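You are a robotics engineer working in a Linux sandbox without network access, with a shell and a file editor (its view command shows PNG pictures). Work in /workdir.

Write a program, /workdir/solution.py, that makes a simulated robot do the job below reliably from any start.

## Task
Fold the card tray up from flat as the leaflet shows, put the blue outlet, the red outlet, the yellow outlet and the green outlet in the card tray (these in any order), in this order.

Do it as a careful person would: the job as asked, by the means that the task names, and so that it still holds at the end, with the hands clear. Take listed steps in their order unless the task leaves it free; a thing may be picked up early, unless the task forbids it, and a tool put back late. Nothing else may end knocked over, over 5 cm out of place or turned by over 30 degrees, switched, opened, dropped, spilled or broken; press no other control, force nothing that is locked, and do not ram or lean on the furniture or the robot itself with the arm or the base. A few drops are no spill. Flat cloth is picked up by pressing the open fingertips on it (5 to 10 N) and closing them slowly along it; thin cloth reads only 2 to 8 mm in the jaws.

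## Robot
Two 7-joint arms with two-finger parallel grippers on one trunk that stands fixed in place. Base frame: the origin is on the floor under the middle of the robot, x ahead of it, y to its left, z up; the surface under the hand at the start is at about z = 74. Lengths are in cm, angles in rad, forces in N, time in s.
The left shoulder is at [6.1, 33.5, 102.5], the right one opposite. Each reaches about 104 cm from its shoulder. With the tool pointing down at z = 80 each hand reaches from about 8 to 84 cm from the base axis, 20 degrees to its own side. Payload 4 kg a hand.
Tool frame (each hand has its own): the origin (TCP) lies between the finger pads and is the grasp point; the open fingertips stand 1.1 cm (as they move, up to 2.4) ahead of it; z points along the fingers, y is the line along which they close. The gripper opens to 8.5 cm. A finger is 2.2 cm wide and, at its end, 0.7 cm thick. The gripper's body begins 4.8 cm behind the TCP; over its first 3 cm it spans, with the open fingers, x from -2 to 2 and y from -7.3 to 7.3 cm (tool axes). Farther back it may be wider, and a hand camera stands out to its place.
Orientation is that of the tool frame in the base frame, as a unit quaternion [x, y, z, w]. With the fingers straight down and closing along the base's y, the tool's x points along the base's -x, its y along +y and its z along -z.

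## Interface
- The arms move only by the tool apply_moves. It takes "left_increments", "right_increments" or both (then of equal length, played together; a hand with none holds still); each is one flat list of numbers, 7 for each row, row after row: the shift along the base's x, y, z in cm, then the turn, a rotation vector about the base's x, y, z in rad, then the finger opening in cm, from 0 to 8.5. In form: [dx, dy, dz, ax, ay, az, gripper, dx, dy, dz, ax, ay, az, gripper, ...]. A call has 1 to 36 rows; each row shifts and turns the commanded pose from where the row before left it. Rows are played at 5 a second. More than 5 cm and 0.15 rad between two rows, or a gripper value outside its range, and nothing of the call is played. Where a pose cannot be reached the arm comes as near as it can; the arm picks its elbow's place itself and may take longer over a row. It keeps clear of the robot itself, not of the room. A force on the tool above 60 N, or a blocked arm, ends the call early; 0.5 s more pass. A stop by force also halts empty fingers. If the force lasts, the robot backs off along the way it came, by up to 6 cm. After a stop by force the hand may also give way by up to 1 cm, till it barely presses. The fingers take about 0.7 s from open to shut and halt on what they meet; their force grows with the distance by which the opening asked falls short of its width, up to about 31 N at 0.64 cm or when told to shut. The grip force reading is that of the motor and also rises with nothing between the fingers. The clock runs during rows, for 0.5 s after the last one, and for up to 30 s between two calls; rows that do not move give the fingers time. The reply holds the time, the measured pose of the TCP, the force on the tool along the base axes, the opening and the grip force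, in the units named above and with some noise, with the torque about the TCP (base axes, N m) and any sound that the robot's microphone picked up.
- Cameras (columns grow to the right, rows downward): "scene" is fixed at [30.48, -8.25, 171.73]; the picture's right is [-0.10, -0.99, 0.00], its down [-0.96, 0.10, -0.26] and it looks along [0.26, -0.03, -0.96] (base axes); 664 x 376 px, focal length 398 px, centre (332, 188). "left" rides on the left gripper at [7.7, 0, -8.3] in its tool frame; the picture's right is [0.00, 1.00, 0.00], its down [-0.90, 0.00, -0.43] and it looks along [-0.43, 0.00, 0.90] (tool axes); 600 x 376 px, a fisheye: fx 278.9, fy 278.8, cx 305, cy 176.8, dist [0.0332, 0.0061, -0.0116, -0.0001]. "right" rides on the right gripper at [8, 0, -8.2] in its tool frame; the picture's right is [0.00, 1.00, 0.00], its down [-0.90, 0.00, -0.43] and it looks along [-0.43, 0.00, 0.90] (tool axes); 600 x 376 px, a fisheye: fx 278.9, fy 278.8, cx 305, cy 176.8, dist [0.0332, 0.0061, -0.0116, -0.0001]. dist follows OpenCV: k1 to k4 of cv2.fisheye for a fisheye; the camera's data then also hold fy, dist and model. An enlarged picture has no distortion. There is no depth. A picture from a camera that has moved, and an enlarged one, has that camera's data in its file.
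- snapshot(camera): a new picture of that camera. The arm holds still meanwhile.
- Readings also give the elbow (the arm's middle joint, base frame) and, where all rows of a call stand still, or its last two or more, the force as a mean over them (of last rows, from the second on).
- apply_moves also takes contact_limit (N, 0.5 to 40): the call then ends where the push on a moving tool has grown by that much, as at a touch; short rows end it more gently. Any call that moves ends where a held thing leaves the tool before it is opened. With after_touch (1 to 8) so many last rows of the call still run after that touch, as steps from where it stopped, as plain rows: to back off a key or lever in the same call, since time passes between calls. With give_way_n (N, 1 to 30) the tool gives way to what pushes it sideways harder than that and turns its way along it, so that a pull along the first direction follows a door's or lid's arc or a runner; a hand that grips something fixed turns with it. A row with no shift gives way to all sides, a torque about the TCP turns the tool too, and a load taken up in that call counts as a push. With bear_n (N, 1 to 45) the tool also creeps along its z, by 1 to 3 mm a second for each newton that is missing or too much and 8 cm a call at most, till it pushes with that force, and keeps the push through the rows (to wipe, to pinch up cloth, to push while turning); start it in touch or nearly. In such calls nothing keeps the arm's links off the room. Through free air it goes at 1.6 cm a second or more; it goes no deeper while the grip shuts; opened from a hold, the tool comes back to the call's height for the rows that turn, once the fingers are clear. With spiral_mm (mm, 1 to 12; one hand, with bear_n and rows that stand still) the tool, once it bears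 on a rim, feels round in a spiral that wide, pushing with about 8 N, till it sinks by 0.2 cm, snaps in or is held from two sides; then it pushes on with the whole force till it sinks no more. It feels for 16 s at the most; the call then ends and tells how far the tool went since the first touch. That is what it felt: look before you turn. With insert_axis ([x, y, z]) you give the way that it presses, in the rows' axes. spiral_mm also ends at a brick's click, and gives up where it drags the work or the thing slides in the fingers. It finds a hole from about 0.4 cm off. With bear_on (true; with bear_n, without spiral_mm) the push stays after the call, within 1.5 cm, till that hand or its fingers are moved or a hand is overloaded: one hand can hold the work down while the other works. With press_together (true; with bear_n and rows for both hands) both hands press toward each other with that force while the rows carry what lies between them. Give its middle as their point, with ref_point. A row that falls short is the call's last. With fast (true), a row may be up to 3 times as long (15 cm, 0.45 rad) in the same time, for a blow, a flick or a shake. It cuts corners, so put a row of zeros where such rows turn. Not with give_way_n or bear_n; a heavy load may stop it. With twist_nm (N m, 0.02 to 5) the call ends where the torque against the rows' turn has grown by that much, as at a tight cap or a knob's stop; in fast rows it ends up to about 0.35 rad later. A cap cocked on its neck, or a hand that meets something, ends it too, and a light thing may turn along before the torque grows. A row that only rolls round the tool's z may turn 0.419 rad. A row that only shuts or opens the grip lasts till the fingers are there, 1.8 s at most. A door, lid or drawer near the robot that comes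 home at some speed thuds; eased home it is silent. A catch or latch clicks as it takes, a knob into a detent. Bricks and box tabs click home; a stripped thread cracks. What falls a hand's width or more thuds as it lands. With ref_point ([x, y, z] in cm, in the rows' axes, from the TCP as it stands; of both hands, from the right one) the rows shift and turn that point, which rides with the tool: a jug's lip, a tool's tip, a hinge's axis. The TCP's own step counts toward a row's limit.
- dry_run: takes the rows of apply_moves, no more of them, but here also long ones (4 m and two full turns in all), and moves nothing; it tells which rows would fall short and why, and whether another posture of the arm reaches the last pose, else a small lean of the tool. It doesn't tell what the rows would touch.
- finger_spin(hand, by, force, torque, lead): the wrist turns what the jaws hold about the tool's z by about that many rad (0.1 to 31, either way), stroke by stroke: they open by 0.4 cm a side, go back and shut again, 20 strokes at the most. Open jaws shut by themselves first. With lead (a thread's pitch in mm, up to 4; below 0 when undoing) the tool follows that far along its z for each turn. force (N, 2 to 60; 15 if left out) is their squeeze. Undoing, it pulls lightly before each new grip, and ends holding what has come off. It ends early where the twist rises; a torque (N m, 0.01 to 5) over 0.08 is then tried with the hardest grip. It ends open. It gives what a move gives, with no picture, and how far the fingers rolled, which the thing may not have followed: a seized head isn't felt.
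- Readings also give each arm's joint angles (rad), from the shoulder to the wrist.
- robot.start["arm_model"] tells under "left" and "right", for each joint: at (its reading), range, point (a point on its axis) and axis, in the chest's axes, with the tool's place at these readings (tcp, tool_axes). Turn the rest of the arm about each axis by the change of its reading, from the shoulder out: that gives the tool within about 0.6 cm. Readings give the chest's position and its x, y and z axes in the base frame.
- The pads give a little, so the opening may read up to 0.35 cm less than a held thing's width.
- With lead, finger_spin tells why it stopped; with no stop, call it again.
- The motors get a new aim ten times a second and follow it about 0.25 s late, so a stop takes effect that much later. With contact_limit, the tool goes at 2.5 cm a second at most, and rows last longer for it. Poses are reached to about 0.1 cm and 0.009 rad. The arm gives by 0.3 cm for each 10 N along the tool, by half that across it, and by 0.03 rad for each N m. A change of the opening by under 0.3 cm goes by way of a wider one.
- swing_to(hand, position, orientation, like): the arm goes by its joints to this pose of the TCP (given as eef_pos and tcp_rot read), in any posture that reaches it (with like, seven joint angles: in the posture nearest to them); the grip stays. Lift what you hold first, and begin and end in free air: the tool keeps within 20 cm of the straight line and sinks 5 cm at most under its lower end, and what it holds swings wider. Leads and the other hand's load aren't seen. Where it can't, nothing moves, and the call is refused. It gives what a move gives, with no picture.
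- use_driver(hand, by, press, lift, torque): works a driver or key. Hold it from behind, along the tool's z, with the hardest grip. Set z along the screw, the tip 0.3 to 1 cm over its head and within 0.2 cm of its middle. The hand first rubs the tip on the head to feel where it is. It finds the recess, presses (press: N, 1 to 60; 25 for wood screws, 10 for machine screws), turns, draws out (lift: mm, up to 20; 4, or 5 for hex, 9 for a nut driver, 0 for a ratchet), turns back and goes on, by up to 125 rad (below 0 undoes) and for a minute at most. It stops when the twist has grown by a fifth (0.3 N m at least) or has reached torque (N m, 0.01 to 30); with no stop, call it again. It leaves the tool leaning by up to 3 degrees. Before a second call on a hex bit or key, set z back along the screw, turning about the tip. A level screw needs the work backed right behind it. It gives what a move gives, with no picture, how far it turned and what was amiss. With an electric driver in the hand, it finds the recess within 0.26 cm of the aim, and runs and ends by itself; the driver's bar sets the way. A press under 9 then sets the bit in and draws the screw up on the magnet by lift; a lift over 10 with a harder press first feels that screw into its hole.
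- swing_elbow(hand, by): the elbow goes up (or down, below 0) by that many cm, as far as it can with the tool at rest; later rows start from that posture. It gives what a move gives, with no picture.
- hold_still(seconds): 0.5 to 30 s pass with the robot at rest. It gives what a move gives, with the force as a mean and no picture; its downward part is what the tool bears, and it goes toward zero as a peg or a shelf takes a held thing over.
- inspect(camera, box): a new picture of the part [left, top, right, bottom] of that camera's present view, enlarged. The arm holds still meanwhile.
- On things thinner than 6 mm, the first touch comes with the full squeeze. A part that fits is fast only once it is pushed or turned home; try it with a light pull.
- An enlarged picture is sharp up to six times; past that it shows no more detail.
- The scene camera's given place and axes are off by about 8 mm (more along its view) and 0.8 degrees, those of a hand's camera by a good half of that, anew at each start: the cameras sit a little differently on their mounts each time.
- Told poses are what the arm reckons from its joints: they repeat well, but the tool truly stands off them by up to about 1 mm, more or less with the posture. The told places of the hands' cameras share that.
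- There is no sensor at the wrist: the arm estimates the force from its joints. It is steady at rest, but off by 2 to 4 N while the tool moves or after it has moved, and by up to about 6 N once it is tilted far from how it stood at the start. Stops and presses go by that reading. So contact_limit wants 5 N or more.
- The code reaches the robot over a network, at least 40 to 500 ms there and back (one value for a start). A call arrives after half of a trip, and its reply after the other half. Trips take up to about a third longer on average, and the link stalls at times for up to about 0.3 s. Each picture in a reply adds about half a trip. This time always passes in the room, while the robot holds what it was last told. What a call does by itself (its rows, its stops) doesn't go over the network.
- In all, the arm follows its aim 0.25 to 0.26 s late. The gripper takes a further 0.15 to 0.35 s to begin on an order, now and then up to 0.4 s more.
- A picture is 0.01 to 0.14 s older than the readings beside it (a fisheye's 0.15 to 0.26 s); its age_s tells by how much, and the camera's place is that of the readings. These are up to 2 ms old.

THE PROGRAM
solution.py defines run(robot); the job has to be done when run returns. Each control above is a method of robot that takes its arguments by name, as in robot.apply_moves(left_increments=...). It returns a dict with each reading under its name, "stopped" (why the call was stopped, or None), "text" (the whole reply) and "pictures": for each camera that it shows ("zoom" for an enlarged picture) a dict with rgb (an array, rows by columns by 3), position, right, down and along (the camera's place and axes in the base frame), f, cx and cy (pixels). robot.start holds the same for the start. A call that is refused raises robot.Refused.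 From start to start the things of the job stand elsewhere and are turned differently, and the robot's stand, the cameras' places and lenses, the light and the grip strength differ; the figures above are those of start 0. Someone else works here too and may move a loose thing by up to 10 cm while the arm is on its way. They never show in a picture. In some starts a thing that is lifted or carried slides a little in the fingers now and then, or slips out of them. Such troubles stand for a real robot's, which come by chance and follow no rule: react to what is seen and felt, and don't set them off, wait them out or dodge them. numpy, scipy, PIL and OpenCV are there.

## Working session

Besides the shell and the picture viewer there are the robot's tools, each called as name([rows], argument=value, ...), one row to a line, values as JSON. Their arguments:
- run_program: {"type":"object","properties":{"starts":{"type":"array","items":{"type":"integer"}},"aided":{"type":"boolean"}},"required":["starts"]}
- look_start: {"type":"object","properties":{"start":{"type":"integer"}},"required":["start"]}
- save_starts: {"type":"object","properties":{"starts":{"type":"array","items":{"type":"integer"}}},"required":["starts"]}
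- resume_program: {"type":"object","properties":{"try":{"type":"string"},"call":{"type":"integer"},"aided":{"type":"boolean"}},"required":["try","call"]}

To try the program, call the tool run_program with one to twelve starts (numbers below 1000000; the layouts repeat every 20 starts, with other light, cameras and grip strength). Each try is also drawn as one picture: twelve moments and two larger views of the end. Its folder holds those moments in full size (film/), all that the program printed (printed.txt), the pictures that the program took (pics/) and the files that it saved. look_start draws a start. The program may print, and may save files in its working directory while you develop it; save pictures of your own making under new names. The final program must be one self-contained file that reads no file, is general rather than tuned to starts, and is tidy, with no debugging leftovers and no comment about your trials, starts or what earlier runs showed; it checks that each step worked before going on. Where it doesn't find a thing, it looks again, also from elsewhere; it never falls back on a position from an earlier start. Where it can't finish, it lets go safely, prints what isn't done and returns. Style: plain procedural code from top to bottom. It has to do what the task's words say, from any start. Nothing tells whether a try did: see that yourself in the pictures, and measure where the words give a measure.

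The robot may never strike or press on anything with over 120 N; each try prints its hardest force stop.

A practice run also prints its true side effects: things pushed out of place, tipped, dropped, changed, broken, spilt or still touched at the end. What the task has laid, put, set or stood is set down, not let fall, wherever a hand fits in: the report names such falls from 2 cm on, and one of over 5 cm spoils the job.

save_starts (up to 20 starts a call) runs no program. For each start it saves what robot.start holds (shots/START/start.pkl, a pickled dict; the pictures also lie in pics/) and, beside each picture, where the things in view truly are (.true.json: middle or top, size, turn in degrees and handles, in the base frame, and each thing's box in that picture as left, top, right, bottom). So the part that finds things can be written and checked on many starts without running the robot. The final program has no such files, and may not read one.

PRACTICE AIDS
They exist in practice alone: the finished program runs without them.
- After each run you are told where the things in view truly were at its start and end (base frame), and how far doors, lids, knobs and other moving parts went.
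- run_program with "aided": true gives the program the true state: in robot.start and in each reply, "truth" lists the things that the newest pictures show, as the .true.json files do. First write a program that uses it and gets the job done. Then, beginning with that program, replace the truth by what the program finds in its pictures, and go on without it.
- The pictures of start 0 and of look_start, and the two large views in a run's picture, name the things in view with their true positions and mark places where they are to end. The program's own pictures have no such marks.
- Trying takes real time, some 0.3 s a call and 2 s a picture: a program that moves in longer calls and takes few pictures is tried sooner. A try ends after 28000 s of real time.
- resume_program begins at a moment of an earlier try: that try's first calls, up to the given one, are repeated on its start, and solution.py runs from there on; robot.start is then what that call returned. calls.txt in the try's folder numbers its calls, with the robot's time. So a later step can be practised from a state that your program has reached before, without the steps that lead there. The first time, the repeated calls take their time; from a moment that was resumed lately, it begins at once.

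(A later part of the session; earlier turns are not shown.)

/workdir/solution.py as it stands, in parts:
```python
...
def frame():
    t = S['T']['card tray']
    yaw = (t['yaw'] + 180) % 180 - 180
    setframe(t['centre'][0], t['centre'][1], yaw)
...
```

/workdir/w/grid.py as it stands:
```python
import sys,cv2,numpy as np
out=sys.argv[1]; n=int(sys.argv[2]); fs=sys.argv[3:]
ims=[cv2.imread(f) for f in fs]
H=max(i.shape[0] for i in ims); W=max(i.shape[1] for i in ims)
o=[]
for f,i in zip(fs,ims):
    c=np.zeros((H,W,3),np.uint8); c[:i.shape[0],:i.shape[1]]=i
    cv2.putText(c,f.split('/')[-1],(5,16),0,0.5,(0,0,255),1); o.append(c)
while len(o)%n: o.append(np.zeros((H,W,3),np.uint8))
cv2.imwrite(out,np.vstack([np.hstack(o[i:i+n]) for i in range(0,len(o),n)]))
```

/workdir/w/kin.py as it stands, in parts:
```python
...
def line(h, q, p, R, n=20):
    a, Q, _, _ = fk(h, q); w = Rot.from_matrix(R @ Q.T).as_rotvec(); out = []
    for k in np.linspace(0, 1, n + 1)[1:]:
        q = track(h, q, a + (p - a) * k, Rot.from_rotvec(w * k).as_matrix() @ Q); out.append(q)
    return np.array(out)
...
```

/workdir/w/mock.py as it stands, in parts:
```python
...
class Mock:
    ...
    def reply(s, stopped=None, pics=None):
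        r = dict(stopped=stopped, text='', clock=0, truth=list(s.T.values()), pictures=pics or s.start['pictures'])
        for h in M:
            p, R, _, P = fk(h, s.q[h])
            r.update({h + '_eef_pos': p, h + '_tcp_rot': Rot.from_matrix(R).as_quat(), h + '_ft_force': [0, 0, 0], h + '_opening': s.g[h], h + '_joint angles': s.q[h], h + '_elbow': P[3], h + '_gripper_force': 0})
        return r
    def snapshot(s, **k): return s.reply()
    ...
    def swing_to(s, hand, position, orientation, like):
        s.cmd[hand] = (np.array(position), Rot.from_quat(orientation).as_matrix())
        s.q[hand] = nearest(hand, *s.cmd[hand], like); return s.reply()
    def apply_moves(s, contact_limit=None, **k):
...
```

```bash
cd /workdir; cat w/lib.py; echo ------; cat w/e.py
```

```text
import numpy as np, cv2
np.set_printoptions(suppress=True)
from scipy.spatial.transform import Rotation as Rot
S = {}
HANDS = ('left', 'right')
def A(*a): return np.array(a, float)
def unit(a): return np.asarray(a, float) / np.linalg.norm(a)
def take(r):
    if 'left_eef_pos' in r:
        S['r'] = r
    for t in r.get('truth', []) or []:
        S.setdefault('T', {})[t['name']] = t
    S['fresh'] = [t['name'] for t in r.get('truth', []) or []]
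    return r
def init(robot):
    S['robot'] = robot
    take(robot.start)
    S['grip'] = {h: min(8.5, max(0, robot.start[h + '_opening'])) for h in HANDS}
    S['cmd'] = {h: pose(h) for h in HANDS}
    for h in HANDS:
        if S['grip'][h] < 0.6: S['grip'][h] = 0
    if 'card tray' not in S.get('T', {}):
        take(robot.snapshot(camera='scene'))
    frame()
def frame():
    t = S['T']['card tray']
    yaw = (t['yaw'] + 180) % 180 - 180
    setframe(t['centre'][0], t['centre'][1], yaw)
def setframe(x, y, yaw):
    S['o'] = A(x, y, 74.0); S['F'] = Rot.from_euler('z', yaw, degrees=True).as_matrix()
def pose(h):
    r = S['r']
    return np.array(r[h + '_eef_pos']), Rot.from_quat(r[h + '_tcp_rot']).as_matrix()
def tipd(g):
    return np.sqrt(5.68 ** 2 - (g / 2 - 0.544) ** 2) - 3.254
def ori(z, x):
    z = unit(z); x = np.asarray(x, float); x = unit(x - z * (x @ z))
    return np.column_stack([x, np.cross(z, x), z])
def W(tip, R, g=0):
    """tip place and axes in the tray frame -> TCP pose in base"""
    Rb = S['F'] @ R
    return S['o'] + S['F'] @ np.asarray(tip, float) - Rb[:, 2] * tipd(g), Rb, g
def tip(h):
    p, R = pose(h)
    return S['F'].T @ (p + R[:, 2] * tipd(S['r'][h + '_opening']) - S['o'])
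def force(h):
    return S['F'].T @ np.array(S['r'][h + '_ft_force'])
def rows(h, way, step, turn):
    p, R = S['cmd'][h]; g = S['grip'][h]; out = []
    for q, Q, gg in way:
        rv = Rot.from_matrix(Q @ R.T).as_rotvec()
        n = int(max(1, np.ceil(np.linalg.norm(q - p) / step), np.ceil(np.linalg.norm(rv) / turn)))
        for i in range(n):
            out.append([*((q - p) / n), *(rv / n), g + (gg - g) * (i + 1) / n])
        p, R, g = q, Q, gg
    return out
def move(left=None, right=None, step=3.0, turn=0.14, **kw):
    rs = {h: rows(h, w, step, turn) for h, w in (('left', left), ('right', right)) if w}
    n = max(len(v) for v in rs.values()); P0 = {}
    for h, v in rs.items():
        p, R = S['cmd'][h]; P0[h] = []
        for row in v:
            p = p + row[:3]; R = Rot.from_rotvec(row[3:6]).as_matrix() @ R; P0[h].append((p, R, row[6]))
    for h, v in rs.items():
        v += [[0] * 6 + [v[-1][6]]] * (n - len(v))
    for i in range(0, n, 36):
        r = take(S['robot'].apply_moves(**{h + '_increments': [float(x) for row in v[i:i + 36] for x in row[:6] + [min(8.5, max(0, row[6]))]] for h, v in rs.items()}, **kw))
        for h, v in rs.items():
            p, R = S['cmd'][h]; m = pose(h)[0]; best = None
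            for row in v[i:i + 36]:
                d = A(*row[:3]); t = np.clip((m - p) @ d / max(d @ d, 1e-9), 0, 1)
                e = np.linalg.norm(p + t * d - m)
                if best is None or e < best[0]: best = (e, p + t * d, Rot.from_rotvec(A(*row[3:6]) * t).as_matrix() @ R, row[6])
                p = p + d; R = Rot.from_rotvec(row[3:6]).as_matrix() @ R
            if r['stopped']:
                S['cmd'][h] = best[1:3] if 'contact_limit' in kw else pose(h); S['grip'][h] = best[3]
            else:
                S['cmd'][h] = (p, R); S['grip'][h] = row[6]
        for h in rs:
            if np.linalg.norm(S['cmd'][h][0] - pose(h)[0]) > 2.5:
                print('LOST', h, np.round(S['cmd'][h][0], 1), [l for l in r['text'].split('\n') if 'reach' in l or 'stop' in l]); raise RuntimeError("lost")
        if r['stopped'] and 'held thing' in r['stopped']:
            import re
            k = i + int(re.search(r'row (\d+)', r['stopped']).group(1)); print('resume after row', k)
            return move(**{h: P0[h][min(k, len(P0[h]) - 1):] for h in rs}, step=step, turn=turn, **kw)
        if r['stopped']:
            if 'as much as was asked' not in r['stopped']: print('STOP', r['stopped'])
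            break
    if S.get('jl'):
        for h in rs: print('   q', h[0], np.round(r[h + '_joint angles'], 2).tolist(), np.round(r[h + '_elbow']).tolist())
    for l in r["text"].split('\n'):
        if l and not l.startswith(('left', 'right', 'chest', 'clock', 'stopped')) and 'so far' not in l or 'sound' in l or 'click' in l: print('TXT', l)
    return r
def by(h, d, g=None, **kw):
    p, R = S['cmd'][h]
    return go(h, [(p + S['F'] @ np.asarray(d, float), R, S['grip'][h] if g is None else g)], **kw)
def go(h, way, **kw):
    return move(**{h: way}, **kw)
def short(n):
    return ''.join(w[0] for w in n.split()[2:]).upper()
def say(label, snap=('scene',), hands=HANDS):
    fr = set()
    for c in snap:
        take(S['robot'].snapshot(camera=c)); fr |= set(S['fresh'])
    T = S['T']; t = T['card tray']
    print(label, 't=%.0f' % S['r']['clock'], *['%s%s e%s F%s' % (h[0], np.round(tip(h), 2), np.round(S['F'].T@(pose(h)[0]-S['cmd'][h][0]),2), np.round(force(h), 1)) for h in hands],
          '|', t['centre'], t['yaw'], t['tilt'], ' '.join('%s=%.0f' % (short(n), T[n]['now']) for n in sorted(T) if 'now' in T[n] and n in fr and abs(T[n]['now']) > 0.5))
def zoom(pt, half=14):
    c = S['robot'].start['pictures'].get('scene') or S.get('cam') or S['robot'].snapshot(camera='scene')['pictures']['scene']
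    S['cam'] = c
    d = S['o'] + S['F'] @ np.asarray(pt, float) - c['position']; z = d @ c['along']
    x = c['cx'] + c['f'] * (d @ c['right']) / z; y = c['cy'] + c['f'] * (d @ c['down']) / z; w = half * c['f'] / z
    take(S['robot'].inspect(camera='scene', box=[int(max(0, x - w * 1.5)), int(max(0, y - w)), int(min(663, x + w * 1.5)), int(min(375, y + w))]))
sd = lambda a: np.sin(np.radians(a))
cd = lambda a: np.cos(np.radians(a))
def bear(h, n=25, axis=(0, 0, -1)):
    r = take(S['robot'].apply_moves(**{h + '_increments': [0, 0, 0, 0, 0, 0, S['grip'][h]] * 3}, bear_n=n, bear_on=True, insert_axis=list(axis)))
    if r['stopped']: print('bear', r['stopped'])
    S['cmd'][h] = pose(h)

Z = A(0, 0, 1)
def rot(ax, deg): return Rot.from_rotvec(unit(ax) * np.radians(deg)).as_matrix()
def ang(n, cams=('right','left','scene')):
    n = 'card tray ' + n
    for c in cams:
        take(S['robot'].snapshot(camera=c))
        if n in S['fresh']: return S['T'][n]['now']
    return -99
def hold(h, p, R, n=40):
    go(h, [W(A(*p, 9), R), W(A(*p, 1.8), R)])
    go(h, [W(A(*p, -1), R)], step=0.3, contact_limit=6)
    bear(h, n)
def lift(h, H, e, L, cam, side, g=4.0, pre=0.5):
    """H on the hinge in line with finger B; side: where finger A stands along t"""
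    t = np.cross(Z, e) * side; d = g + 0.7
    R0 = ori(-Z, cam * e)
    def P(out, z, yaw, roll, fin, lean=0):
        Q = rot(np.cross(e, t), yaw) @ rot(np.cross(t, Z), roll) @ rot(np.cross(Z, e), lean)
        c = Q @ (-1.1 * e + t * (d / 2 if fin == 'A' else -d / 2))
        return W(H + e * out + Z * z + t * (d if fin == 'A' else 0) - c, Q @ R0, g)
    go(h, [P(L + 0.9, 9, 5, 0, 'A'), P(L + 0.9, 0.8, 5, 0, 'A')])
    go(h, [P(L + 0.9, -0.3, 5, 0, 'A')], step=0.2, contact_limit=6)
    z0 = tip(h)[2] + 0.03
    go(h, [P(L - pre, z0, 5, 0, 'A')], step=0.3)
    up = 1.15; roll = np.degrees(np.arcsin((up - 0.2) / d))
    go(h, [P(np.sqrt(L * L - (up * k) ** 2) - pre, z0 + up * k, 5, roll * max(0, k - 0.15) / 0.85, 'A') for k in (0.15, 0.5, 1)], step=0.15)
    o = np.sqrt(L * L - up * up) - pre
    go(h, [P(o, z0 + up, 0, roll, 'A'), P(o, z0 + 0.2, -5, roll, 'B')], step=0.15, turn=0.03)
    return P, z0, roll
LIKE = [-0.9, 1.1, -1.5, 1.9, 1.2, 1.2, -0.3]
def swing(h, p, R, like=LIKE):
    r = take(S['robot'].swing_to(hand=h, position=[float(x) for x in p], orientation=[float(x) for x in Rot.from_matrix(R).as_quat()], like=like))
    S['cmd'][h] = (np.asarray(p, float), R)
    if r['stopped']: print('swing', r['stopped']); S['cmd'][h] = pose(h)
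DOWN = ori([0, 0, -1], [1, 0, 0])
def ready():
    for h, s in (('left', 1), ('right', -1)):
        swing(h, A(42, S['o'][1] * 0.5 + s * 27, 100), DOWN)

HAND = {1: 'right', -1: 'left'}
U = A(1, 0, 0); V = A(0, 1, 0)
def holder(s, u, v):
    """the hand opposite to side s holds"""
    hold(HAND[-s], (s * u, v), ori([s * sd(20), 0, -cd(20)], V))
def rise(h, z=20):
    p, R = S['cmd'][h]
    go(h, [(p - R[:, 2] * (74 + z - p[2]) / -R[2, 2], R, S['grip'][h])])
def park(s):
    h = HAND[s]; rise(h); go(h, [W([s * 24, 0, 22], ori(-Z, V))])
def wall(s, w, over=160):
    h = HAND[s]; L = 6.75
    P, z0, roll = lift(h, A(s * 3.5, w * 6.65, 0), w * V, L, w, -w * s)
    way = [P(L * cd(a) + 0.15 * sd(a) - np.interp(a, [30, 60], [0.5, 0.25]), z0 + L * sd(a) - 0.95, np.interp(a, [30, 60], [-5, 0]), np.interp(a, [20, 60], [roll, 0]), 'B') for a in (15, 20, 25, 30, 40, 50, 60)]
    at = lambda a, r=5.3: P(r * cd(a) + 0.15 * sd(a), 0.15 + r * sd(a) - 0.15 * cd(a), 0, np.interp(a, [80, 120], [0, 10]), 'B')
    go(h, way + [at(a) for a in np.linspace(80, over, 8)], step=0.4)
    say('over', (h,))
    take(S['robot'].hold_still(seconds=8))
    go(h, [at(a) for a in np.linspace(over, 60, 7)], step=1.5)
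    rise(h, 12)
CORN = np.array([[x, y * k, z] for x in (-1.1, 1.1) for k in (-1, 1) for y, z in ((0.7, 0), (1.2, -0.6))])
def ear(s, w, over=151):
    h = HAND[s]; z = 1.5
    def at(a, back=0, z=z):
        r = np.interp(a, [45, 70, 115, 140], [4.5, 3.6, 3.6, 4.3])
        d = A(s * cd(a), -w * sd(a), 0); n = A(s * sd(a), w * cd(a), 0)
        b = min(a, 120); m = A(s * sd(b), w * cd(b), 0)
        R = ori(-Z * cd(12) - m * sd(12), -m)
        return W(A(s * 10.5, w * 6.85, z) + d * r + n * (0.15 + back + max(CORN @ R.T @ n)), R)
    go(h, [at(0, back=3, z=10)]); S['cmd'][h] = pose(h)
    go(h, [at(0, back=3, z=6), at(0, back=2.3)], contact_limit=10)
    go(h, [at(a) for a in np.linspace(0, 50, 6)], step=0.8)
    go(h, [at(a) for a in np.linspace(60, 90, 4)], step=0.8)
    go(h, [at(a) for a in np.linspace(100, over, 6)], step=0.8); say('ear in', (h,), (h,))
    take(S['robot'].hold_still(seconds=6))
    go(h, [at(a) for a in np.linspace(over, 70, 7)] + [at(70, z=11)], step=1.5)
def slide(s, w, x, y, yaw):
    h = HAND[s]; R = ori(-Z, -s * U)
    go(h, [W([0, w * 7.8, 11], R, 5)])
    go(h, [W([0, w * 7.8, 4.2], R, 5)], contact_limit=8)
    go(h, [W([0, w * 6.65, 4.2], R, 2)] * 2 + [W([0, w * 6.65, 4.2], R, 0)] * 5, step=0.5); say('pinch', (h,), (h,)); print(S['r'][h + '_opening'])
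    way = [W([0, w * 6.65, 4.4], R, 0)]
    setframe(x, y, yaw)
    go(h, way + [W([0, w * 6.65, 4.4], R, 0), W([0, w * 6.65, 4.2], R, 0)], step=1, turn=0.05)
    go(h, [W([0, w * 6.65, 4.2], R, 4)] * 5 + [W([0, w * 7.4, 4.2], R, 4), W([0, w * 7.4, 12], R, 4)])
def upright(s, w):
    h = HAND[s]; R = ori(-Z + w * V * 0.03, -s * U); u = s * 7
    go(h, [W([u, w * 7.5, 11], R, 5)]); S['cmd'][h] = pose(h)
    go(h, [W([u, w * 7.5, 4.2], R, 5)], contact_limit=8)
    go(h, [W([u, w * 6.55, 4.2], R, 2)] * 2 + [W([u, w * 6.55, 4.2], R, 0)] * 8, step=0.5); say('pinch', (h,), (h,))
    go(h, [W([u, w * 6.65, 4.2], R, 4)] * 5 + [W([u, w * 7.0, 4.2], R, 4), W([u, w * 7.0, 12], R, 4)])
def holder3(s):
    hold(HAND[-s], (-s * 3, 0), ori([s * sd(15), 0, -cd(15)], -s * U))
def holder2(s):
    R = rot(V, -s * 10) @ ori(-Z, A(-s, 1, 0))
    hold(HAND[-s], (-s * 4, 0), R)
def flap(s):
    h = HAND[s]
    P, z0, roll = lift(h, A(s * 18.0, 4.7, 0), s * U, 6.75, -1, -s)
    way = []
    for a in (4, 7, 10, 15, 20, 30, 40, 50, 62, 75, 90):
        b = min(0.7 * a, 14); r = np.interp(a, [62, 75], [6.4, 4.6])
        o = 6.8 * cd(a) + 0.75 * cd(a + b) + r * cd(a + 2 * b) + 0.15 * sd(a + 2 * b) - np.interp(a, [4, 15], [0.4, 0.1]) - 7.2
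        z = 6.8 * sd(a) + 0.75 * sd(a + b) + r * sd(a + 2 * b) - np.interp(a, [10, 50, 62, 75], [1, 1.8, 1.8, 0])
        way.append(P(o, z0 + z, np.interp(a, [20, 50], [-5, 0]), np.interp(a, [10, 50], [roll, 0]), 'B'))
    go(h, way[:3], step=0.3)
    go(h, way[3:7], step=0.5)
    go(h, way[7:], step=0.7); say('flap', (h, HAND[-s]), (h,))
    go(h, way[:-6:-1], step=1.5)
    by(h, [s * 3, 0, 0]); rise(h, 20)
def roll(s):
    h = HAND[s]
    def P(u, z, g, tilt):
        R = ori([-s * sd(tilt), 0, -cd(tilt)], V)
        return W(A(s * (u + g / 2 * cd(tilt)), 0, z - g / 2 * sd(tilt)), R, g)
    go(h, [P(24, 18, 6, 12), P(24, 9, 6, 12)])
    go(h, [P(19, 9.3, 6, 12), P(15, 10.7, 6, 12), P(12, 11.2, 6, 12)] + [P(10.1 - 4.2 * cd(f) + 0.8, 7.3 + 4.2 * sd(f), 6, 12) for f in (75, 60, 45, 30)], step=0.7); say('over', (h,), (h,))
    go(h, [P(6.3, 8.3, 6, 8), P(6.0, 7.25, 5.6, 4), P(6.1, 5.75, 5.1, 0), P(6.8, 3.9, 4.3, 0), P(7.9, 2.4, 3.1, 0)], step=0.3); say('roll', (h,), (h,))
    for q in ((8.9, 2.0, 2.1, 0),):
        r = go(h, [P(*q)], step=0.2); say('roll %s %s' % (q, S['r'][h + '_opening']), (h,), (h,))
    for i in range(5):
        r = go(h, [P(10.45, 2.2 + 0.25 * i, 0, 0)] * 6); say('pinch %s' % S['r'][h + '_opening'], (h,), (h,))
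        if S['r'][h + '_opening'] < 1.15: break
    go(h, [P(10.45, 1.9, 0, 0)], step=0.15); say('down %s' % S['r'][h + '_opening'], (h,), (h,))
    go(h, [P(8.95, 1.9, 3, 0)] * 4); rise(h, 14)
------
def run(robot):
    init(robot)
    B=('left','right')
    take(robot.snapshot(camera='scene')); frame()
    old = robot.apply_moves
    def am(**k):
        r = old(**k)
        x = [l for l in r['text'].split('\n') if not l.split(':')[0].startswith(('left_','right_','chest','clock')) and 'joints allow' not in l]
        if x: print('   >>', x)
        return r
    robot.apply_moves = am
    roll(1); say('roll',B,())
    R = ori(-Z, -U); h='right'
    go(h, [W([10.45, 0, 10], R)]); S['cmd'][h]=pose(h)
    go(h, [W([10.45, 0, 6.6], R)], step=0.2, contact_limit=8); say('touch',(h,),(h,))
    for i in range(3):
        by(h,[0,0,-0.3]); say('press',(h,),(h,))
    rise(h, 16); say('end',B,())
    go(h,[W([2,0,12],ori([0.5,0,-1],-U))]) if 0 else None
    take(robot.inspect(camera='right', box=[150,60,450,330])); zoom([8,0,3],10)
```

```bash
cd /workdir; cat w/kin.py; echo -----; cat w/mock.py; echo -----; cat w/ortho.py; echo -----; cat w/t1.py; echo ----; cat w/truth.py; nproc; free -g
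```

```text
import numpy as np, pickle
from scipy.spatial.transform import Rotation as Rot
np.set_printoptions(suppress=True, precision=2, linewidth=200)
ST = pickle.load(open('/workdir/shots/13/start.pkl', 'rb'))
CH = np.array([0, 0, 102.48])
def rv(a, t):
    K = np.array([[0, -a[2], a[1]], [a[2], 0, -a[0]], [-a[1], a[0], 0]])
    return np.eye(3) + np.sin(t) * K + (1 - np.cos(t)) * K @ K
M = {h: {k: np.array(v) for k, v in ST['arm_model'][h].items()} for h in ('left', 'right')}
def fk(h, q):
    m = M[h]; R = np.eye(3); t = np.zeros(3); P = []; Ax = []
    for i in range(7):
        a = m['axis'][i] / np.linalg.norm(m['axis'][i]); p = m['point'][i]
        P.append(R @ p + t + CH); Ax.append(R @ a)
        Q = rv(a, q[i] - m['at'][i]); t = t + R @ (p - Q @ p); R = R @ Q
    P = np.array(P); Ax = np.array(Ax); p = R @ m['tcp'] + t + CH
    return p, R @ m['tool_axes'].T, np.vstack([np.cross(Ax, p - P).T / 100, Ax.T]), P
def track(h, q, p, R, n=3):
    lim = M[h]['range']
    for i in range(n):
        a, Q, J, _ = fk(h, q)
        e = np.r_[(p - a) / 100, Rot.from_matrix(R @ Q.T).as_rotvec()]
        d = J.T @ np.linalg.solve(J @ J.T + 1e-5 * np.eye(6), e)
        q = np.clip(q + d * min(1, 0.3 / max(1e-9, abs(d).max())), lim[:, 0], lim[:, 1])
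    return q
def line(h, q, p, R, n=20):
    a, Q, _, _ = fk(h, q); w = Rot.from_matrix(R @ Q.T).as_rotvec(); out = []
    for k in np.linspace(0, 1, n + 1)[1:]:
        q = track(h, q, a + (p - a) * k, Rot.from_rotvec(w * k).as_matrix() @ Q); out.append(q)
    return np.array(out)
if __name__ == '__main__':
    import re, sys
    Q = [np.array(eval(re.search(r'\[.*?\]', l).group())) for l in open(sys.argv[1]) if l.startswith('   q r')]
    for a, b in zip(Q, Q[1:]):
        p, R, _, P = fk('right', b)
        print(b, line('right', a, p, R)[-1] - b, P[3])
-----
import sys; sys.path.insert(0, '/workdir/w')
from kin import *
import json
def nearest(h, p, R, like):
    q = line(h, np.array(like, float), p, R, 25)[-1]
    for i in range(60):
        J = fk(h, q)[2]; n = np.linalg.svd(J)[2][-1]
        q = track(h, q + n * np.clip(n @ (np.array(like) - q), -0.1, 0.1), p, R)
    return q
class Mock:
    class Refused(Exception): pass
    def __init__(s, n, tray=None):
        s.start = pickle.load(open(f'/workdir/shots/{n}/start.pkl', 'rb'))
        s.q = {h: np.array(s.start[h + '_joint angles']) for h in M}
        s.cmd = {h: fk(h, s.q[h])[:2] for h in M}; s.g = {h: 8.5 for h in M}
        T = {t['name']: t for c in ('scene', 'left', 'right') for t in json.load(open(f'/workdir/shots/{n}/pics/000_{c}.true.json'))['things']}
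        if tray: T['card tray']['centre'][:2] = tray[:2]; T['card tray']['yaw'] = tray[2]
        s.T = T; s.log = {h: [] for h in M}; s.start.update(s.reply(pics=s.start['pictures']))
    def reply(s, stopped=None, pics=None):
        r = dict(stopped=stopped, text='', clock=0, truth=list(s.T.values()), pictures=pics or s.start['pictures'])
        for h in M:
            p, R, _, P = fk(h, s.q[h])
            r.update({h + '_eef_pos': p, h + '_tcp_rot': Rot.from_matrix(R).as_quat(), h + '_ft_force': [0, 0, 0], h + '_opening': s.g[h], h + '_joint angles': s.q[h], h + '_elbow': P[3], h + '_gripper_force': 0})
        return r
    def snapshot(s, **k): return s.reply()
    inspect = hold_still = snapshot
    def swing_to(s, hand, position, orientation, like):
        s.cmd[hand] = (np.array(position), Rot.from_quat(orientation).as_matrix())
        s.q[hand] = nearest(hand, *s.cmd[hand], like); return s.reply()
    def apply_moves(s, contact_limit=None, **k):
        for h in M:
            for row in np.reshape(k.get(h + '_increments', []), (-1, 7)):
                p, R = s.cmd[h]; s.cmd[h] = (p + row[:3], Rot.from_rotvec(row[3:6]).as_matrix() @ R); s.g[h] = row[6]
                s.q[h] = track(h, s.q[h], *s.cmd[h], n=4); p, R, _, P = fk(h, s.q[h])
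                s.log[h].append(np.r_[s.q[h], P[3], np.linalg.norm(p - s.cmd[h][0])])
                if contact_limit and (p + R[:, 2] * (np.sqrt(5.68 ** 2 - (row[6] / 2 - 0.544) ** 2) - 3.254))[2] < 74.0:
                    s.cmd[h] = (p, R); return s.reply('as much as was asked')
        return s.reply()
    def report(s, label):
        for h in M:
            if s.log[h]:
                L = np.array(s.log[h]); a = L.min(0); b = L.max(0); s.log[h] = []
                print('%-8s %s q2 %.1f q4 %.2f..%.2f q5 %.1f..%.1f q6 %.2f..%.2f q7 %.1f..%.1f elbow |y| %.0f..%.0f z %.0f err %.1f' % (label, h[0], b[1], a[3], b[3], a[4], b[4], a[5], b[5], a[6], b[6], abs(L[:, 8]).min(), abs(L[:, 8]).max(), a[9], b[10]))
-----
import pickle,numpy as np,cv2
def project(c,P):
    d=P-np.asarray(c['position']); x=d@np.asarray(c['right']); y=d@np.asarray(c['down']); z=d@np.asarray(c['along'])
    if c.get('model')=='fisheye':
        r=np.hypot(x,y)+1e-9; t=np.arctan2(r,z); k=c['dist']; s=t*(1+k[0]*t**2+k[1]*t**4+k[2]*t**6+k[3]*t**8)/r
    else: s=1/z
    return np.stack([c['cx']+c['f']*x*s,c['cy']+c.get('fy',c['f'])*y*s],-1)
def ortho(c,o,yaw,u0,u1,v0,v1,k,z=74.3):
    u,v=np.meshgrid(np.arange(u0,u1,1/k),np.arange(v1,v0,-1/k)); a=np.radians(yaw)
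    P=np.stack([o[0]+u*np.cos(a)-v*np.sin(a),o[1]+u*np.sin(a)+v*np.cos(a),z+0*u],-1)
    p=project(c,P).astype(np.float32)-0.5
    return cv2.remap(np.ascontiguousarray(c['rgb'][:,:,::-1]),p[...,0],p[...,1],cv2.INTER_CUBIC)
if __name__=='__main__':
    out,T=pickle.load(open('runs/012_start15/geo.pkl','rb'))
    print({k:v for k,v in out[1].items() if k!='rgb'})
    ims=[]
    for c,u0 in ((out[1],7),(out[3],-27)):
        im=ortho(c,(43.3,-3.5),-86.9,u0,u0+20,-15,15,36)
        for u in range(u0,u0+20):
            for v in range(-15,15): cv2.circle(im,((u-u0)*36,(15-v)*36),2 if u%5 or v%5 else 4,(0,0,255),-1)
        ims.append(im)
    cv2.imwrite('w/a.png',np.hstack(ims))
-----
from mock import *
import lib
from lib import *
lib.say = lambda *a, **k: None
for like in ([-0.6,0.9,-1.3,1.9,1.0,1.0,-0.3],[-0.9,1.1,-1.5,1.9,1.2,1.2,-0.3]):
    r = Mock(13, (41.5, 0, -90)); init(r)
    for h, s in (('left', 1), ('right', -1)): swing(h, A(42, s * 25, 98), DOWN, like); print(r.q[h])
    holder(1,-2.5,3); wall(1,-1); r.report('front')
    rise('left',6); holder(1,-2.5,-3); wall(1,1); r.report('back')
    ear(1,-1); r.report('ear f'); ear(1,1); r.report('ear b'); flap(1); r.report('flap'); roll(1); r.report('roll')
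----
import json,numpy as np,pickle
for s in range(20):
    T={}
    for c in ('scene','left','right'):
        for t in json.load(open(f'shots/{s}/pics/000_{c}.true.json'))['things']: T[t['name']]=t
    t=T['card tray']; c=np.array(t['centre'][:2]); a=np.radians(t['yaw']); R=np.array([[np.cos(a),np.sin(a)],[-np.sin(a),np.cos(a)]])
    d=pickle.load(open(f'shots/{s}/start.pkl','rb'))
    print(s,t['centre'],t['size'],t['yaw'],T['card tray inside'],d['chest position'],d['left_eef_pos'],d['right_eef_pos'])
    print('    ',[(n[:3],T[n]['centre'][:2],np.round(R@(np.array(T[n]['centre'][:2])-c),1).tolist(),T[n]['yaw']) for n in T if 'outlet' in n], [n for n in T if 'outlet' not in n and 'tray' not in n])
    if s<3:
      for n,t in T.items():
        if 'pivot' in t: print('       ',n,np.round(R@(np.array(t['centre'][:2])-c),1),np.round(R@(np.array(t['pivot'][:2])-c),1),t['pivot'][2],[np.round(R@(np.array(h[:2])-c),1) for h in t.get('handles',[])])
2
               total        used        free      shared  buff/cache   available
Mem:               3           0           3           0           0           3
Swap:              0           0           0
```

View /workdir/start0/pics/000_scene.png

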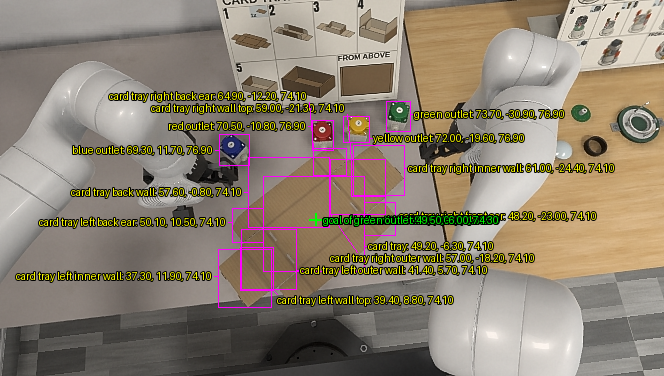

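```bash
cd /workdir; python3 - <<'E'
import json,numpy as np
for s in range(20):
    T={}
    for c in ('scene','left','right'):
        for t in json.load(open(f'shots/{s}/pics/000_{c}.true.json'))['things']: T[t['name']]=t
    t=T['card tray']; c=np.array(t['centre'][:2]); yaw=(t['yaw']+180)%180-180; a=np.radians(yaw); R=np.array([[np.cos(a),np.sin(a)],[-np.sin(a),np.cos(a)]])
    print(s,t['centre'][:2],round(yaw),[(n[0],T[n]['centre'][:2],round(T[n]['yaw'])) for n in T if 'outlet' in n])
print([ (k,v) for k,v in T.items() if 'blue' in k or 'inside' in k or 'leaf' in k])
print([k for k in T])
E
python3 w/grid.py w/g.png 2 shots/1/pics/000_left.png shots/1/pics/000_right.png shots/1/pics/000_scene.png shots/19/pics/000_scene.png shots/19/pics/000_left.png shots/19/pics/000_right.png
```

```text
0 [49.2, -6.3] -57 [('b', [69.3, 11.7], -44), ('r', [70.5, -10.8], -93), ('y', [72.0, -19.6], 168), ('g', [73.7, -30.9], -110)]
1 [41.4, 13.9] -77 [('b', [63.6, 16.2], -17), ('r', [67.3, 3.5], -79), ('y', [72.2, 17.2], -1), ('g', [60.6, -14.8], -63)]
2 [43.9, 1.6] -97 [('b', [64.0, 14.1], -163), ('r', [62.6, 2.5], -98), ('y', [59.3, -14.4], 11), ('g', [58.9, -24.9], -103)]
3 [42.7, 2.4] -69 [('b', [58.9, 28.6], 17), ('r', [69.3, 17.4], -165), ('y', [68.0, 4.7], -17), ('g', [64.1, -8.8], -97)]
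4 [38.5, 1.5] -70 [('b', [60.3, 24.1], 143), ('r', [62.6, 8.7], 91), ('y', [60.7, -6.5], 153), ('g', [74.0, -16.3], 139)]
5 [40.4, -8.9] -72 [('b', [70.5, 12.7], 75), ('r', [65.1, -1.0], 166), ('y', [64.0, -11.7], -60), ('g', [60.8, -27.5], -49)]
6 [45.7, 18.7] -106 [('b', [64.6, 22.2], -6), ('r', [64.4, 3.9], -172), ('y', [68.4, -17.6], -116), ('g', [63.2, -7.9], -159)]
7 [58.7, 8.0] -93 [('b', [75.1, 2.7], 87), ('r', [79.5, 11.8], 38), ('y', [77.6, -9.3], 68), ('g', [68.8, -16.4], 85)]
8 [39.1, 3.3] -58 [('b', [50.5, 37.6], -147), ('r', [58.2, 23.6], -83), ('y', [60.8, 1.2], 87), ('g', [74.1, -7.3], -58)]
9 [40.1, -0.7] -98 [('b', [67.7, 24.2], 162), ('r', [65.1, 10.0], -111), ('y', [68.8, -3.8], 26), ('g', [66.4, -20.0], -12)]
10 [40.4, -5.9] -74 [('b', [53.4, 12.8], 110), ('r', [64.8, 10.4], 110), ('y', [61.5, 0.1], 161), ('g', [62.0, -17.2], -88)]
11 [41.6, -3.9] -56 [('b', [62.4, 29.6], 56), ('r', [60.9, 13.8], -105), ('y', [63.9, 4.6], -131), ('g', [66.2, -14.4], -5)]
12 [48.4, -11.9] -88 [('b', [63.0, 23.7], -113), ('r', [68.5, 0.3], -55), ('y', [69.7, -9.4], -162), ('g', [67.2, -19.1], -67)]
13 [37.9, -0.8] -96 [('b', [65.1, 19.7], -180), ('r', [59.6, 5.5], 179), ('y', [64.3, -6.5], 89), ('g', [63.0, -20.0], -9)]
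14 [45.9, -6.1] -118 [('b', [66.9, 6.1], -128), ('r', [66.2, -4.5], -4), ('y', [65.4, -19.7], -53), ('g', [66.6, -32.6], 88)]
15 [43.3, -3.5] -87 [('b', [61.4, 17.6], -97), ('r', [61.9, 7.7], -34), ('y', [64.8, -8.6], -47), ('g', [59.5, -21.5], -66)]
16 [42.7, -9.7] -117 [('b', [66.6, 24.1], -57), ('r', [65.8, -3.7], 23), ('y', [67.3, 10.4], -95), ('g', [65.2, -13.7], 118)]
17 [42.8, 3.5] -69 [('b', [60.0, 18.5], -35), ('r', [61.9, 6.3], -148), ('y', [64.3, -8.3], -113), ('g', [64.4, -19.6], 107)]
18 [43.1, 20.0] -95 [('b', [61.5, 11.5], -46), ('r', [62.4, 23.1], 80), ('y', [60.2, 32.9], -5), ('g', [63.8, -11.6], 26)]
19 [36.8, 7.4] -66 [('b', [62.3, 17.2], 44), ('r', [64.7, 31.6], -84), ('y', [65.3, -2.1], 97), ('g', [68.2, -11.2], 4)]
[('blue outlet', {'name': 'blue outlet', 'centre': [62.3, 17.2, 76.9], 'size': [5.0, 6.2, 5.8], 'yaw': 44.0, 'tilt': 0, 'foot_top_z': [74.0, 79.8], 'box': [449, 187, 493, 233]}), ('card tray inside', {'name': 'card tray inside', 'top': [37.2, 7.5, 74.3], 'size': [17.2, 10.6], 'yaw': -66.0})]
['card tray', 'blue outlet', 'card tray inside', 'red outlet', 'yellow outlet', 'green outlet', 'card tray left back ear', 'card tray right inner wall', 'card tray right wall top', 'card tray right outer wall', 'card tray left wall top', 'card tray left inner wall', 'card tray left outer wall', 'card tray right front ear', 'card tray right back ear', 'card tray back wall']
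```

View /workdir/w/g.png

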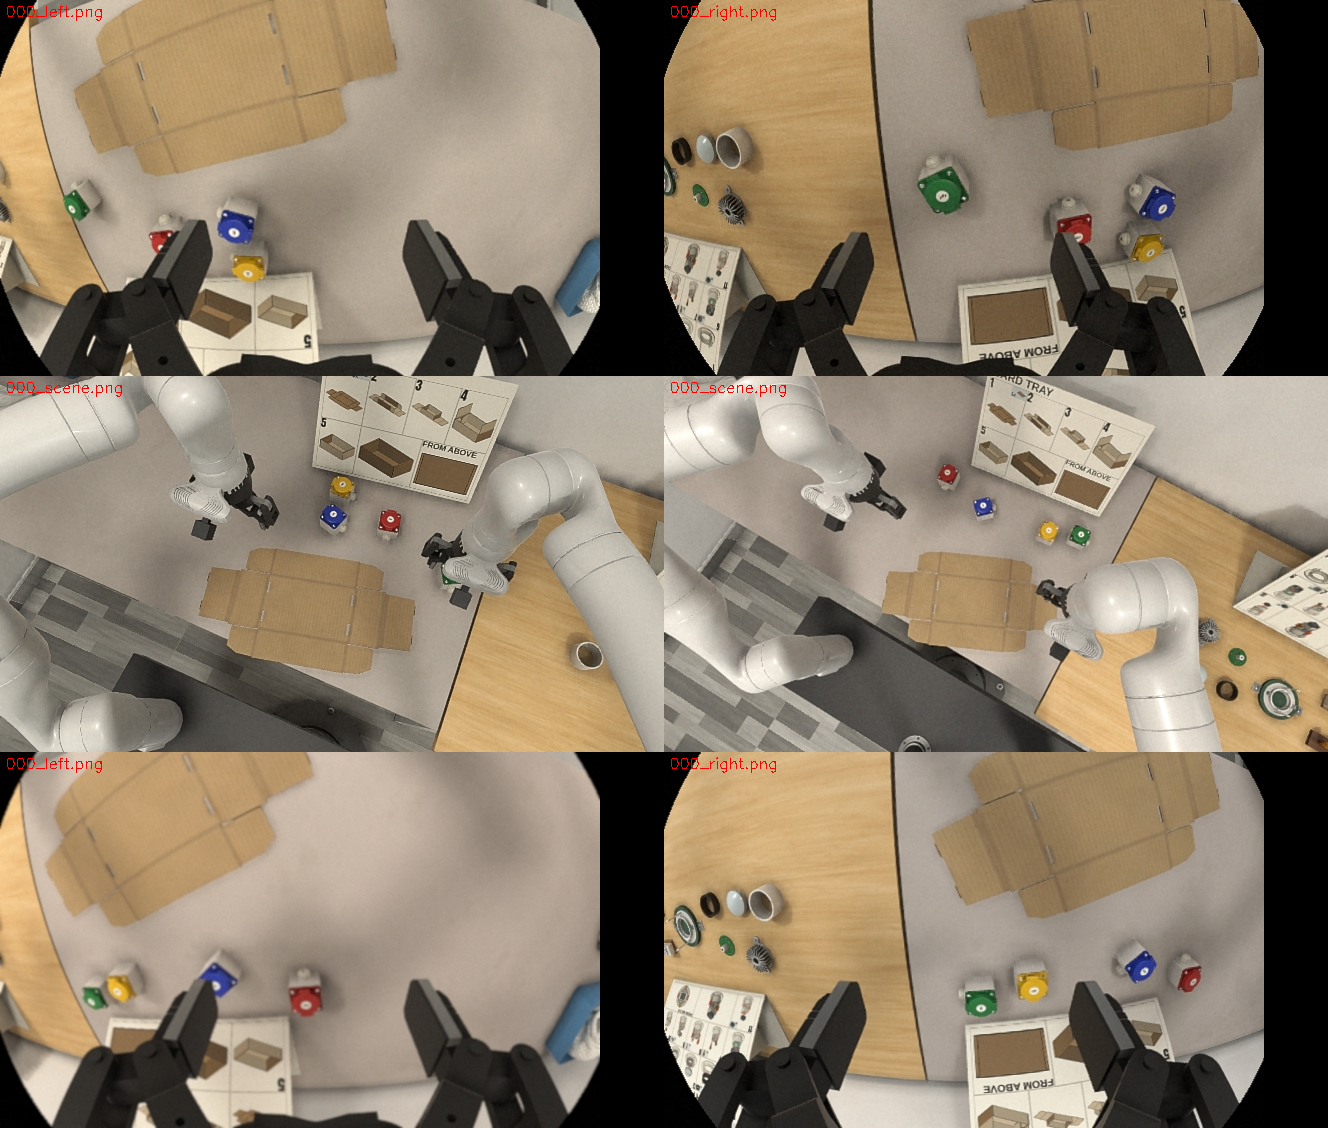

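```bash
cd /workdir
cat > w/p1.py <<'E'
"""Fold the card tray as the leaflet shows, then put the four outlets in it.

Lengths are in cm, angles in degrees. The tray frame has its origin on the
table under the middle of the tray's floor; u runs along the tray to the
robot's right, v away from the robot. A side s is +1 (right) or -1 (left); a
long wall w is -1 (front) or +1 (back). One hand pins the floor to the table
while the other one folds.
"""
import re

import cv2
import numpy as np
from scipy.optimize import least_squares
from scipy.spatial.transform import Rotation

HAND = {1: 'right', -1: 'left'}
U, V, Z = np.eye(3)
TABLE = 74.0
SHOULDER = {s: np.array([6.1, -33.5 * s, 102.5]) for s in HAND}
WRIST = 31.0                    # from the wrist's centre to the TCP
NEAR, FAR = 26.0, 71.0          # usable span from shoulder to wrist
ELBOW_OUT = [-0.9, 1.1, -1.5, 1.9, 1.2, 1.2, -0.3]

S = {}                          # the robot and what is known of the room


class Trouble(Exception):
    """A step cannot be finished."""


# ---------------------------------------------------------------- geometry

def vec(*parts):
    return np.array(parts, float)


def unit(a):
    return a / np.linalg.norm(a, axis=-1, keepdims=True)


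def sin(angle):
    return np.sin(np.radians(angle))


def cos(angle):
    return np.cos(np.radians(angle))


def turn(axis, angle):
    return Rotation.from_rotvec(unit(axis) * np.radians(angle)).as_matrix()


def tool_axes(fingers, camera):
    """Tool orientation from where the fingers and the camera's side point."""
    z = unit(fingers)
    x = unit(camera - z * (camera @ z))
    return np.column_stack([x, np.cross(z, x), z])


def tip_ahead(opening):
    """How far the fingertips stand ahead of the TCP."""
    return np.sqrt(5.68 ** 2 - (opening / 2 - 0.544) ** 2) - 3.254


def to_base(points, place):
    """Points of a frame that stands on the table at place = (x, y, yaw)."""
    return points @ turn(Z, place[2]).T + vec(place[0], place[1], TABLE)


def from_base(points, place):
    return (points - vec(place[0], place[1], TABLE)) @ turn(Z, place[2])


def at(tip, axes, opening=0.0, place=None):
    """Hand pose for fingertips and axes given in the tray's or another frame."""
    place = S['tray'] if place is None else place
    axes = turn(Z, place[2]) @ axes
    tcp = to_base(vec(*tip), place) - axes[:, 2] * tip_ahead(opening)
    return tcp, axes, opening


def facing(s, azimuth):
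    """Fingers down; the camera's side turned inward from straight ahead."""
    return tool_axes(-Z, vec(cos(azimuth), s * sin(azimuth), 0))


# ------------------------------------------------------------------ moving

def note(reply):
    S['now'] = reply
    S['clicks'] += sum(line.count('click') for line in reply['text'].split('\n')
                       if line.startswith('heard'))
    return reply


def pose(s):
    now, hand = S['now'], HAND[s]
    return (vec(*now[hand + '_eef_pos']),
            Rotation.from_quat(now[hand + '_tcp_rot']).as_matrix())


def opening(s):
    return S['now'][HAND[s] + '_opening']


def fingertips(s):
    tcp, axes = pose(s)
    return from_base(tcp + axes[:, 2] * tip_ahead(opening(s)), S['tray'])


def settle(s):
    """Count the next moves from where the hand really stands."""
    S['aim'][s] = (*pose(s), S['aim'][s][2])


def between(a, b, step):
    """Poses from a (left out) to b, one row apart."""
    spin = Rotation.from_matrix(b[1] @ a[1].T).as_rotvec()
    count = int(np.ceil(max(1, np.linalg.norm(b[0] - a[0]) / step,
                            np.linalg.norm(spin) / 0.14)))
    return [(a[0] + k * (b[0] - a[0]),
             Rotation.from_rotvec(k * spin).as_matrix() @ a[1],
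             a[2] + k * (b[2] - a[2])) for k in np.arange(1, count + 1) / count]


def go(s, way, step=3.0, **options):
    """Lead a hand through poses. Tell why it stopped early, if it did."""
    todo = []
    for a, b in zip([S['aim'][s]] + way, way):
        todo += between(a, b, step)
    while todo:
        batch, todo = todo[:36], todo[36:]
        rows = []
        for a, b in zip([S['aim'][s]] + batch, batch):
            spin = Rotation.from_matrix(b[1] @ a[1].T).as_rotvec()
            rows += [*(b[0] - a[0]), *spin, np.clip(b[2], 0, 8.5)]
        rows = {HAND[s] + '_increments': [float(x) for x in rows]}
        stop = note(S['robot'].apply_moves(**rows, **options))['stopped']
        if not stop:
            S['aim'][s] = batch[-1]
            if np.linalg.norm(pose(s)[0] - batch[-1][0]) > 2.0:
                settle(s)
                raise Trouble('the %s hand fell short of its aim' % HAND[s])
            continue
        row = re.search(r'row (\d+)', stop)
        done = min(int(row.group(1)), len(batch)) if row else len(batch)
        S['aim'][s] = (*pose(s), batch[max(done, 1) - 1][2])
        if 'as much as was asked' in stop:
            return 'touch'
        if 'held thing' not in stop:
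            raise Trouble('the %s hand was stopped: %s' % (HAND[s], stop))
        if S['carrying']:
            return 'slip'
        # Card that springs off the fingers is reported like a lost load.
        rest = batch[done:] + todo or batch[-1:]
        return go(s, rest, step, **options)
    return None


def shift(s, by, **options):
    tcp, axes, grip = S['aim'][s]
    return go(s, [(tcp + by, axes, grip)], **options)


def rise(s, height):
    """Draw the hand back along its fingers till the TCP is that high."""
    tcp, axes, _ = S['aim'][s]
    missing = TABLE + height - tcp[2]
    if missing > 0.1:
        shift(s, axes[:, 2] * missing / axes[2, 2])
        settle(s)


def swing(s, target, like=ELBOW_OUT):
    """Go by the joints through free air, into a posture with room to turn."""
    tcp, axes, grip = target
    note(S['robot'].swing_to(
        hand=HAND[s], position=tcp.tolist(), like=like,
        orientation=Rotation.from_matrix(axes).as_quat().tolist()))
    settle(s)
    go(s, [target])
    settle(s)


def wait(seconds):
    note(S['robot'].hold_still(seconds=seconds))


E
cat > w/e.py <<'E'
import pickle
def run(robot):
    S.update(robot=robot, clicks=0, carrying=False, now=robot.start)
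    S['aim'] = {s: (*pose(s), 8.5) for s in HAND}
    T = {t['name']: t for t in robot.start['truth']}
    out = []
    def snap(s, label):
        r = robot.snapshot(camera=HAND[s])
        for t in r['truth']: T[t['name']] = t
        out.append(dict(label=label, s=s, pic=r['pictures'][HAND[s]], pose=pose(s), q=S['now'][HAND[s]+'_joint angles'], truth=dict(T)))
        print(label, s, np.round(S['now'][HAND[s]+'_joint angles'],1).tolist(), end=' ')
    for s in HAND: swing(s, (vec(48, -s*24, 108), facing(s, 180), 8.5))
    for s in HAND: snap(s, 'survey')
    x, y = T['card tray']['centre'][:2]
    for s in HAND: go(s, [(vec(x, y - s*19, 98), facing(s, 180), 8.5)])
    for s in HAND: snap(s, 'c1')
    for s in HAND: go(s, [(vec(x, y - s*19, 98), facing(s, 90), 8.5), (vec(x, y - s*19, 98), facing(s, 0), 8.5)])
    for s in HAND: snap(s, 'c2')
    for s in HAND:
        go(s, [(vec(x, y - s*8, 90), facing(s, 0), 8.5)]); snap(s, 'c3')
        go(s, [(vec(x, y - s*12, 96), facing(s, 90), 8.5)]); snap(s, 'c4')
        go(s, [(vec(x, y - s*24, 98), facing(s, 180), 8.5)])
    for c in ('blue', 'red', 'yellow', 'green'):
        p = T[c + ' outlet']['centre']; s = -1 if p[1] > 0 else 1
        go(-s, [(vec(45, s*35, 100), facing(s, 180), 8.5)])
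        go(s, [(vec(min(p[0] - 2, 68), p[1], 91), facing(s, 180), 8.5)]); snap(s, c)
        r = robot.inspect(camera=HAND[s], box=[215, 60, 395, 240]); out[-1]['zoom'] = r['pictures']['zoom']
    pickle.dump(out, open('data.pkl', 'wb'))
E
cat > w/mk.sh <<'E'
cd /workdir
if [ "$1" = final ]; then cat w/p[1-4].py > solution.py; else cat w/p[1-4].py w/e.py > solution.py; fi
python3 -c "import ast;ast.parse(open('solution.py').read())"
E
sh w/mk.sh; grep -h -m3 -i "heard" -r runs/028_start13/printed.txt; grep -h -i "as much as" -r runs/02*/calls.txt | head -3; grep -h -i "held thing" -r runs/*/calls.txt runs/*/printed.txt | head -3
```

```text
   >> ['heard: click, click', "stopped in row 18 (right hand): the force on the tool changed by as much as was asked; the commanded pose now lies on the row's line, as far along as the tool got"]
TXT heard: click, click
STOP stopped in row 4 (right hand): the held thing left the tool; the commanded pose is now the measured one
STOP stopped in row 5 (right hand): the held thing left the tool; the commanded pose is now the measured one
STOP stopped in row 5 (right hand): the held thing left the tool; the commanded pose is now the measured one
```

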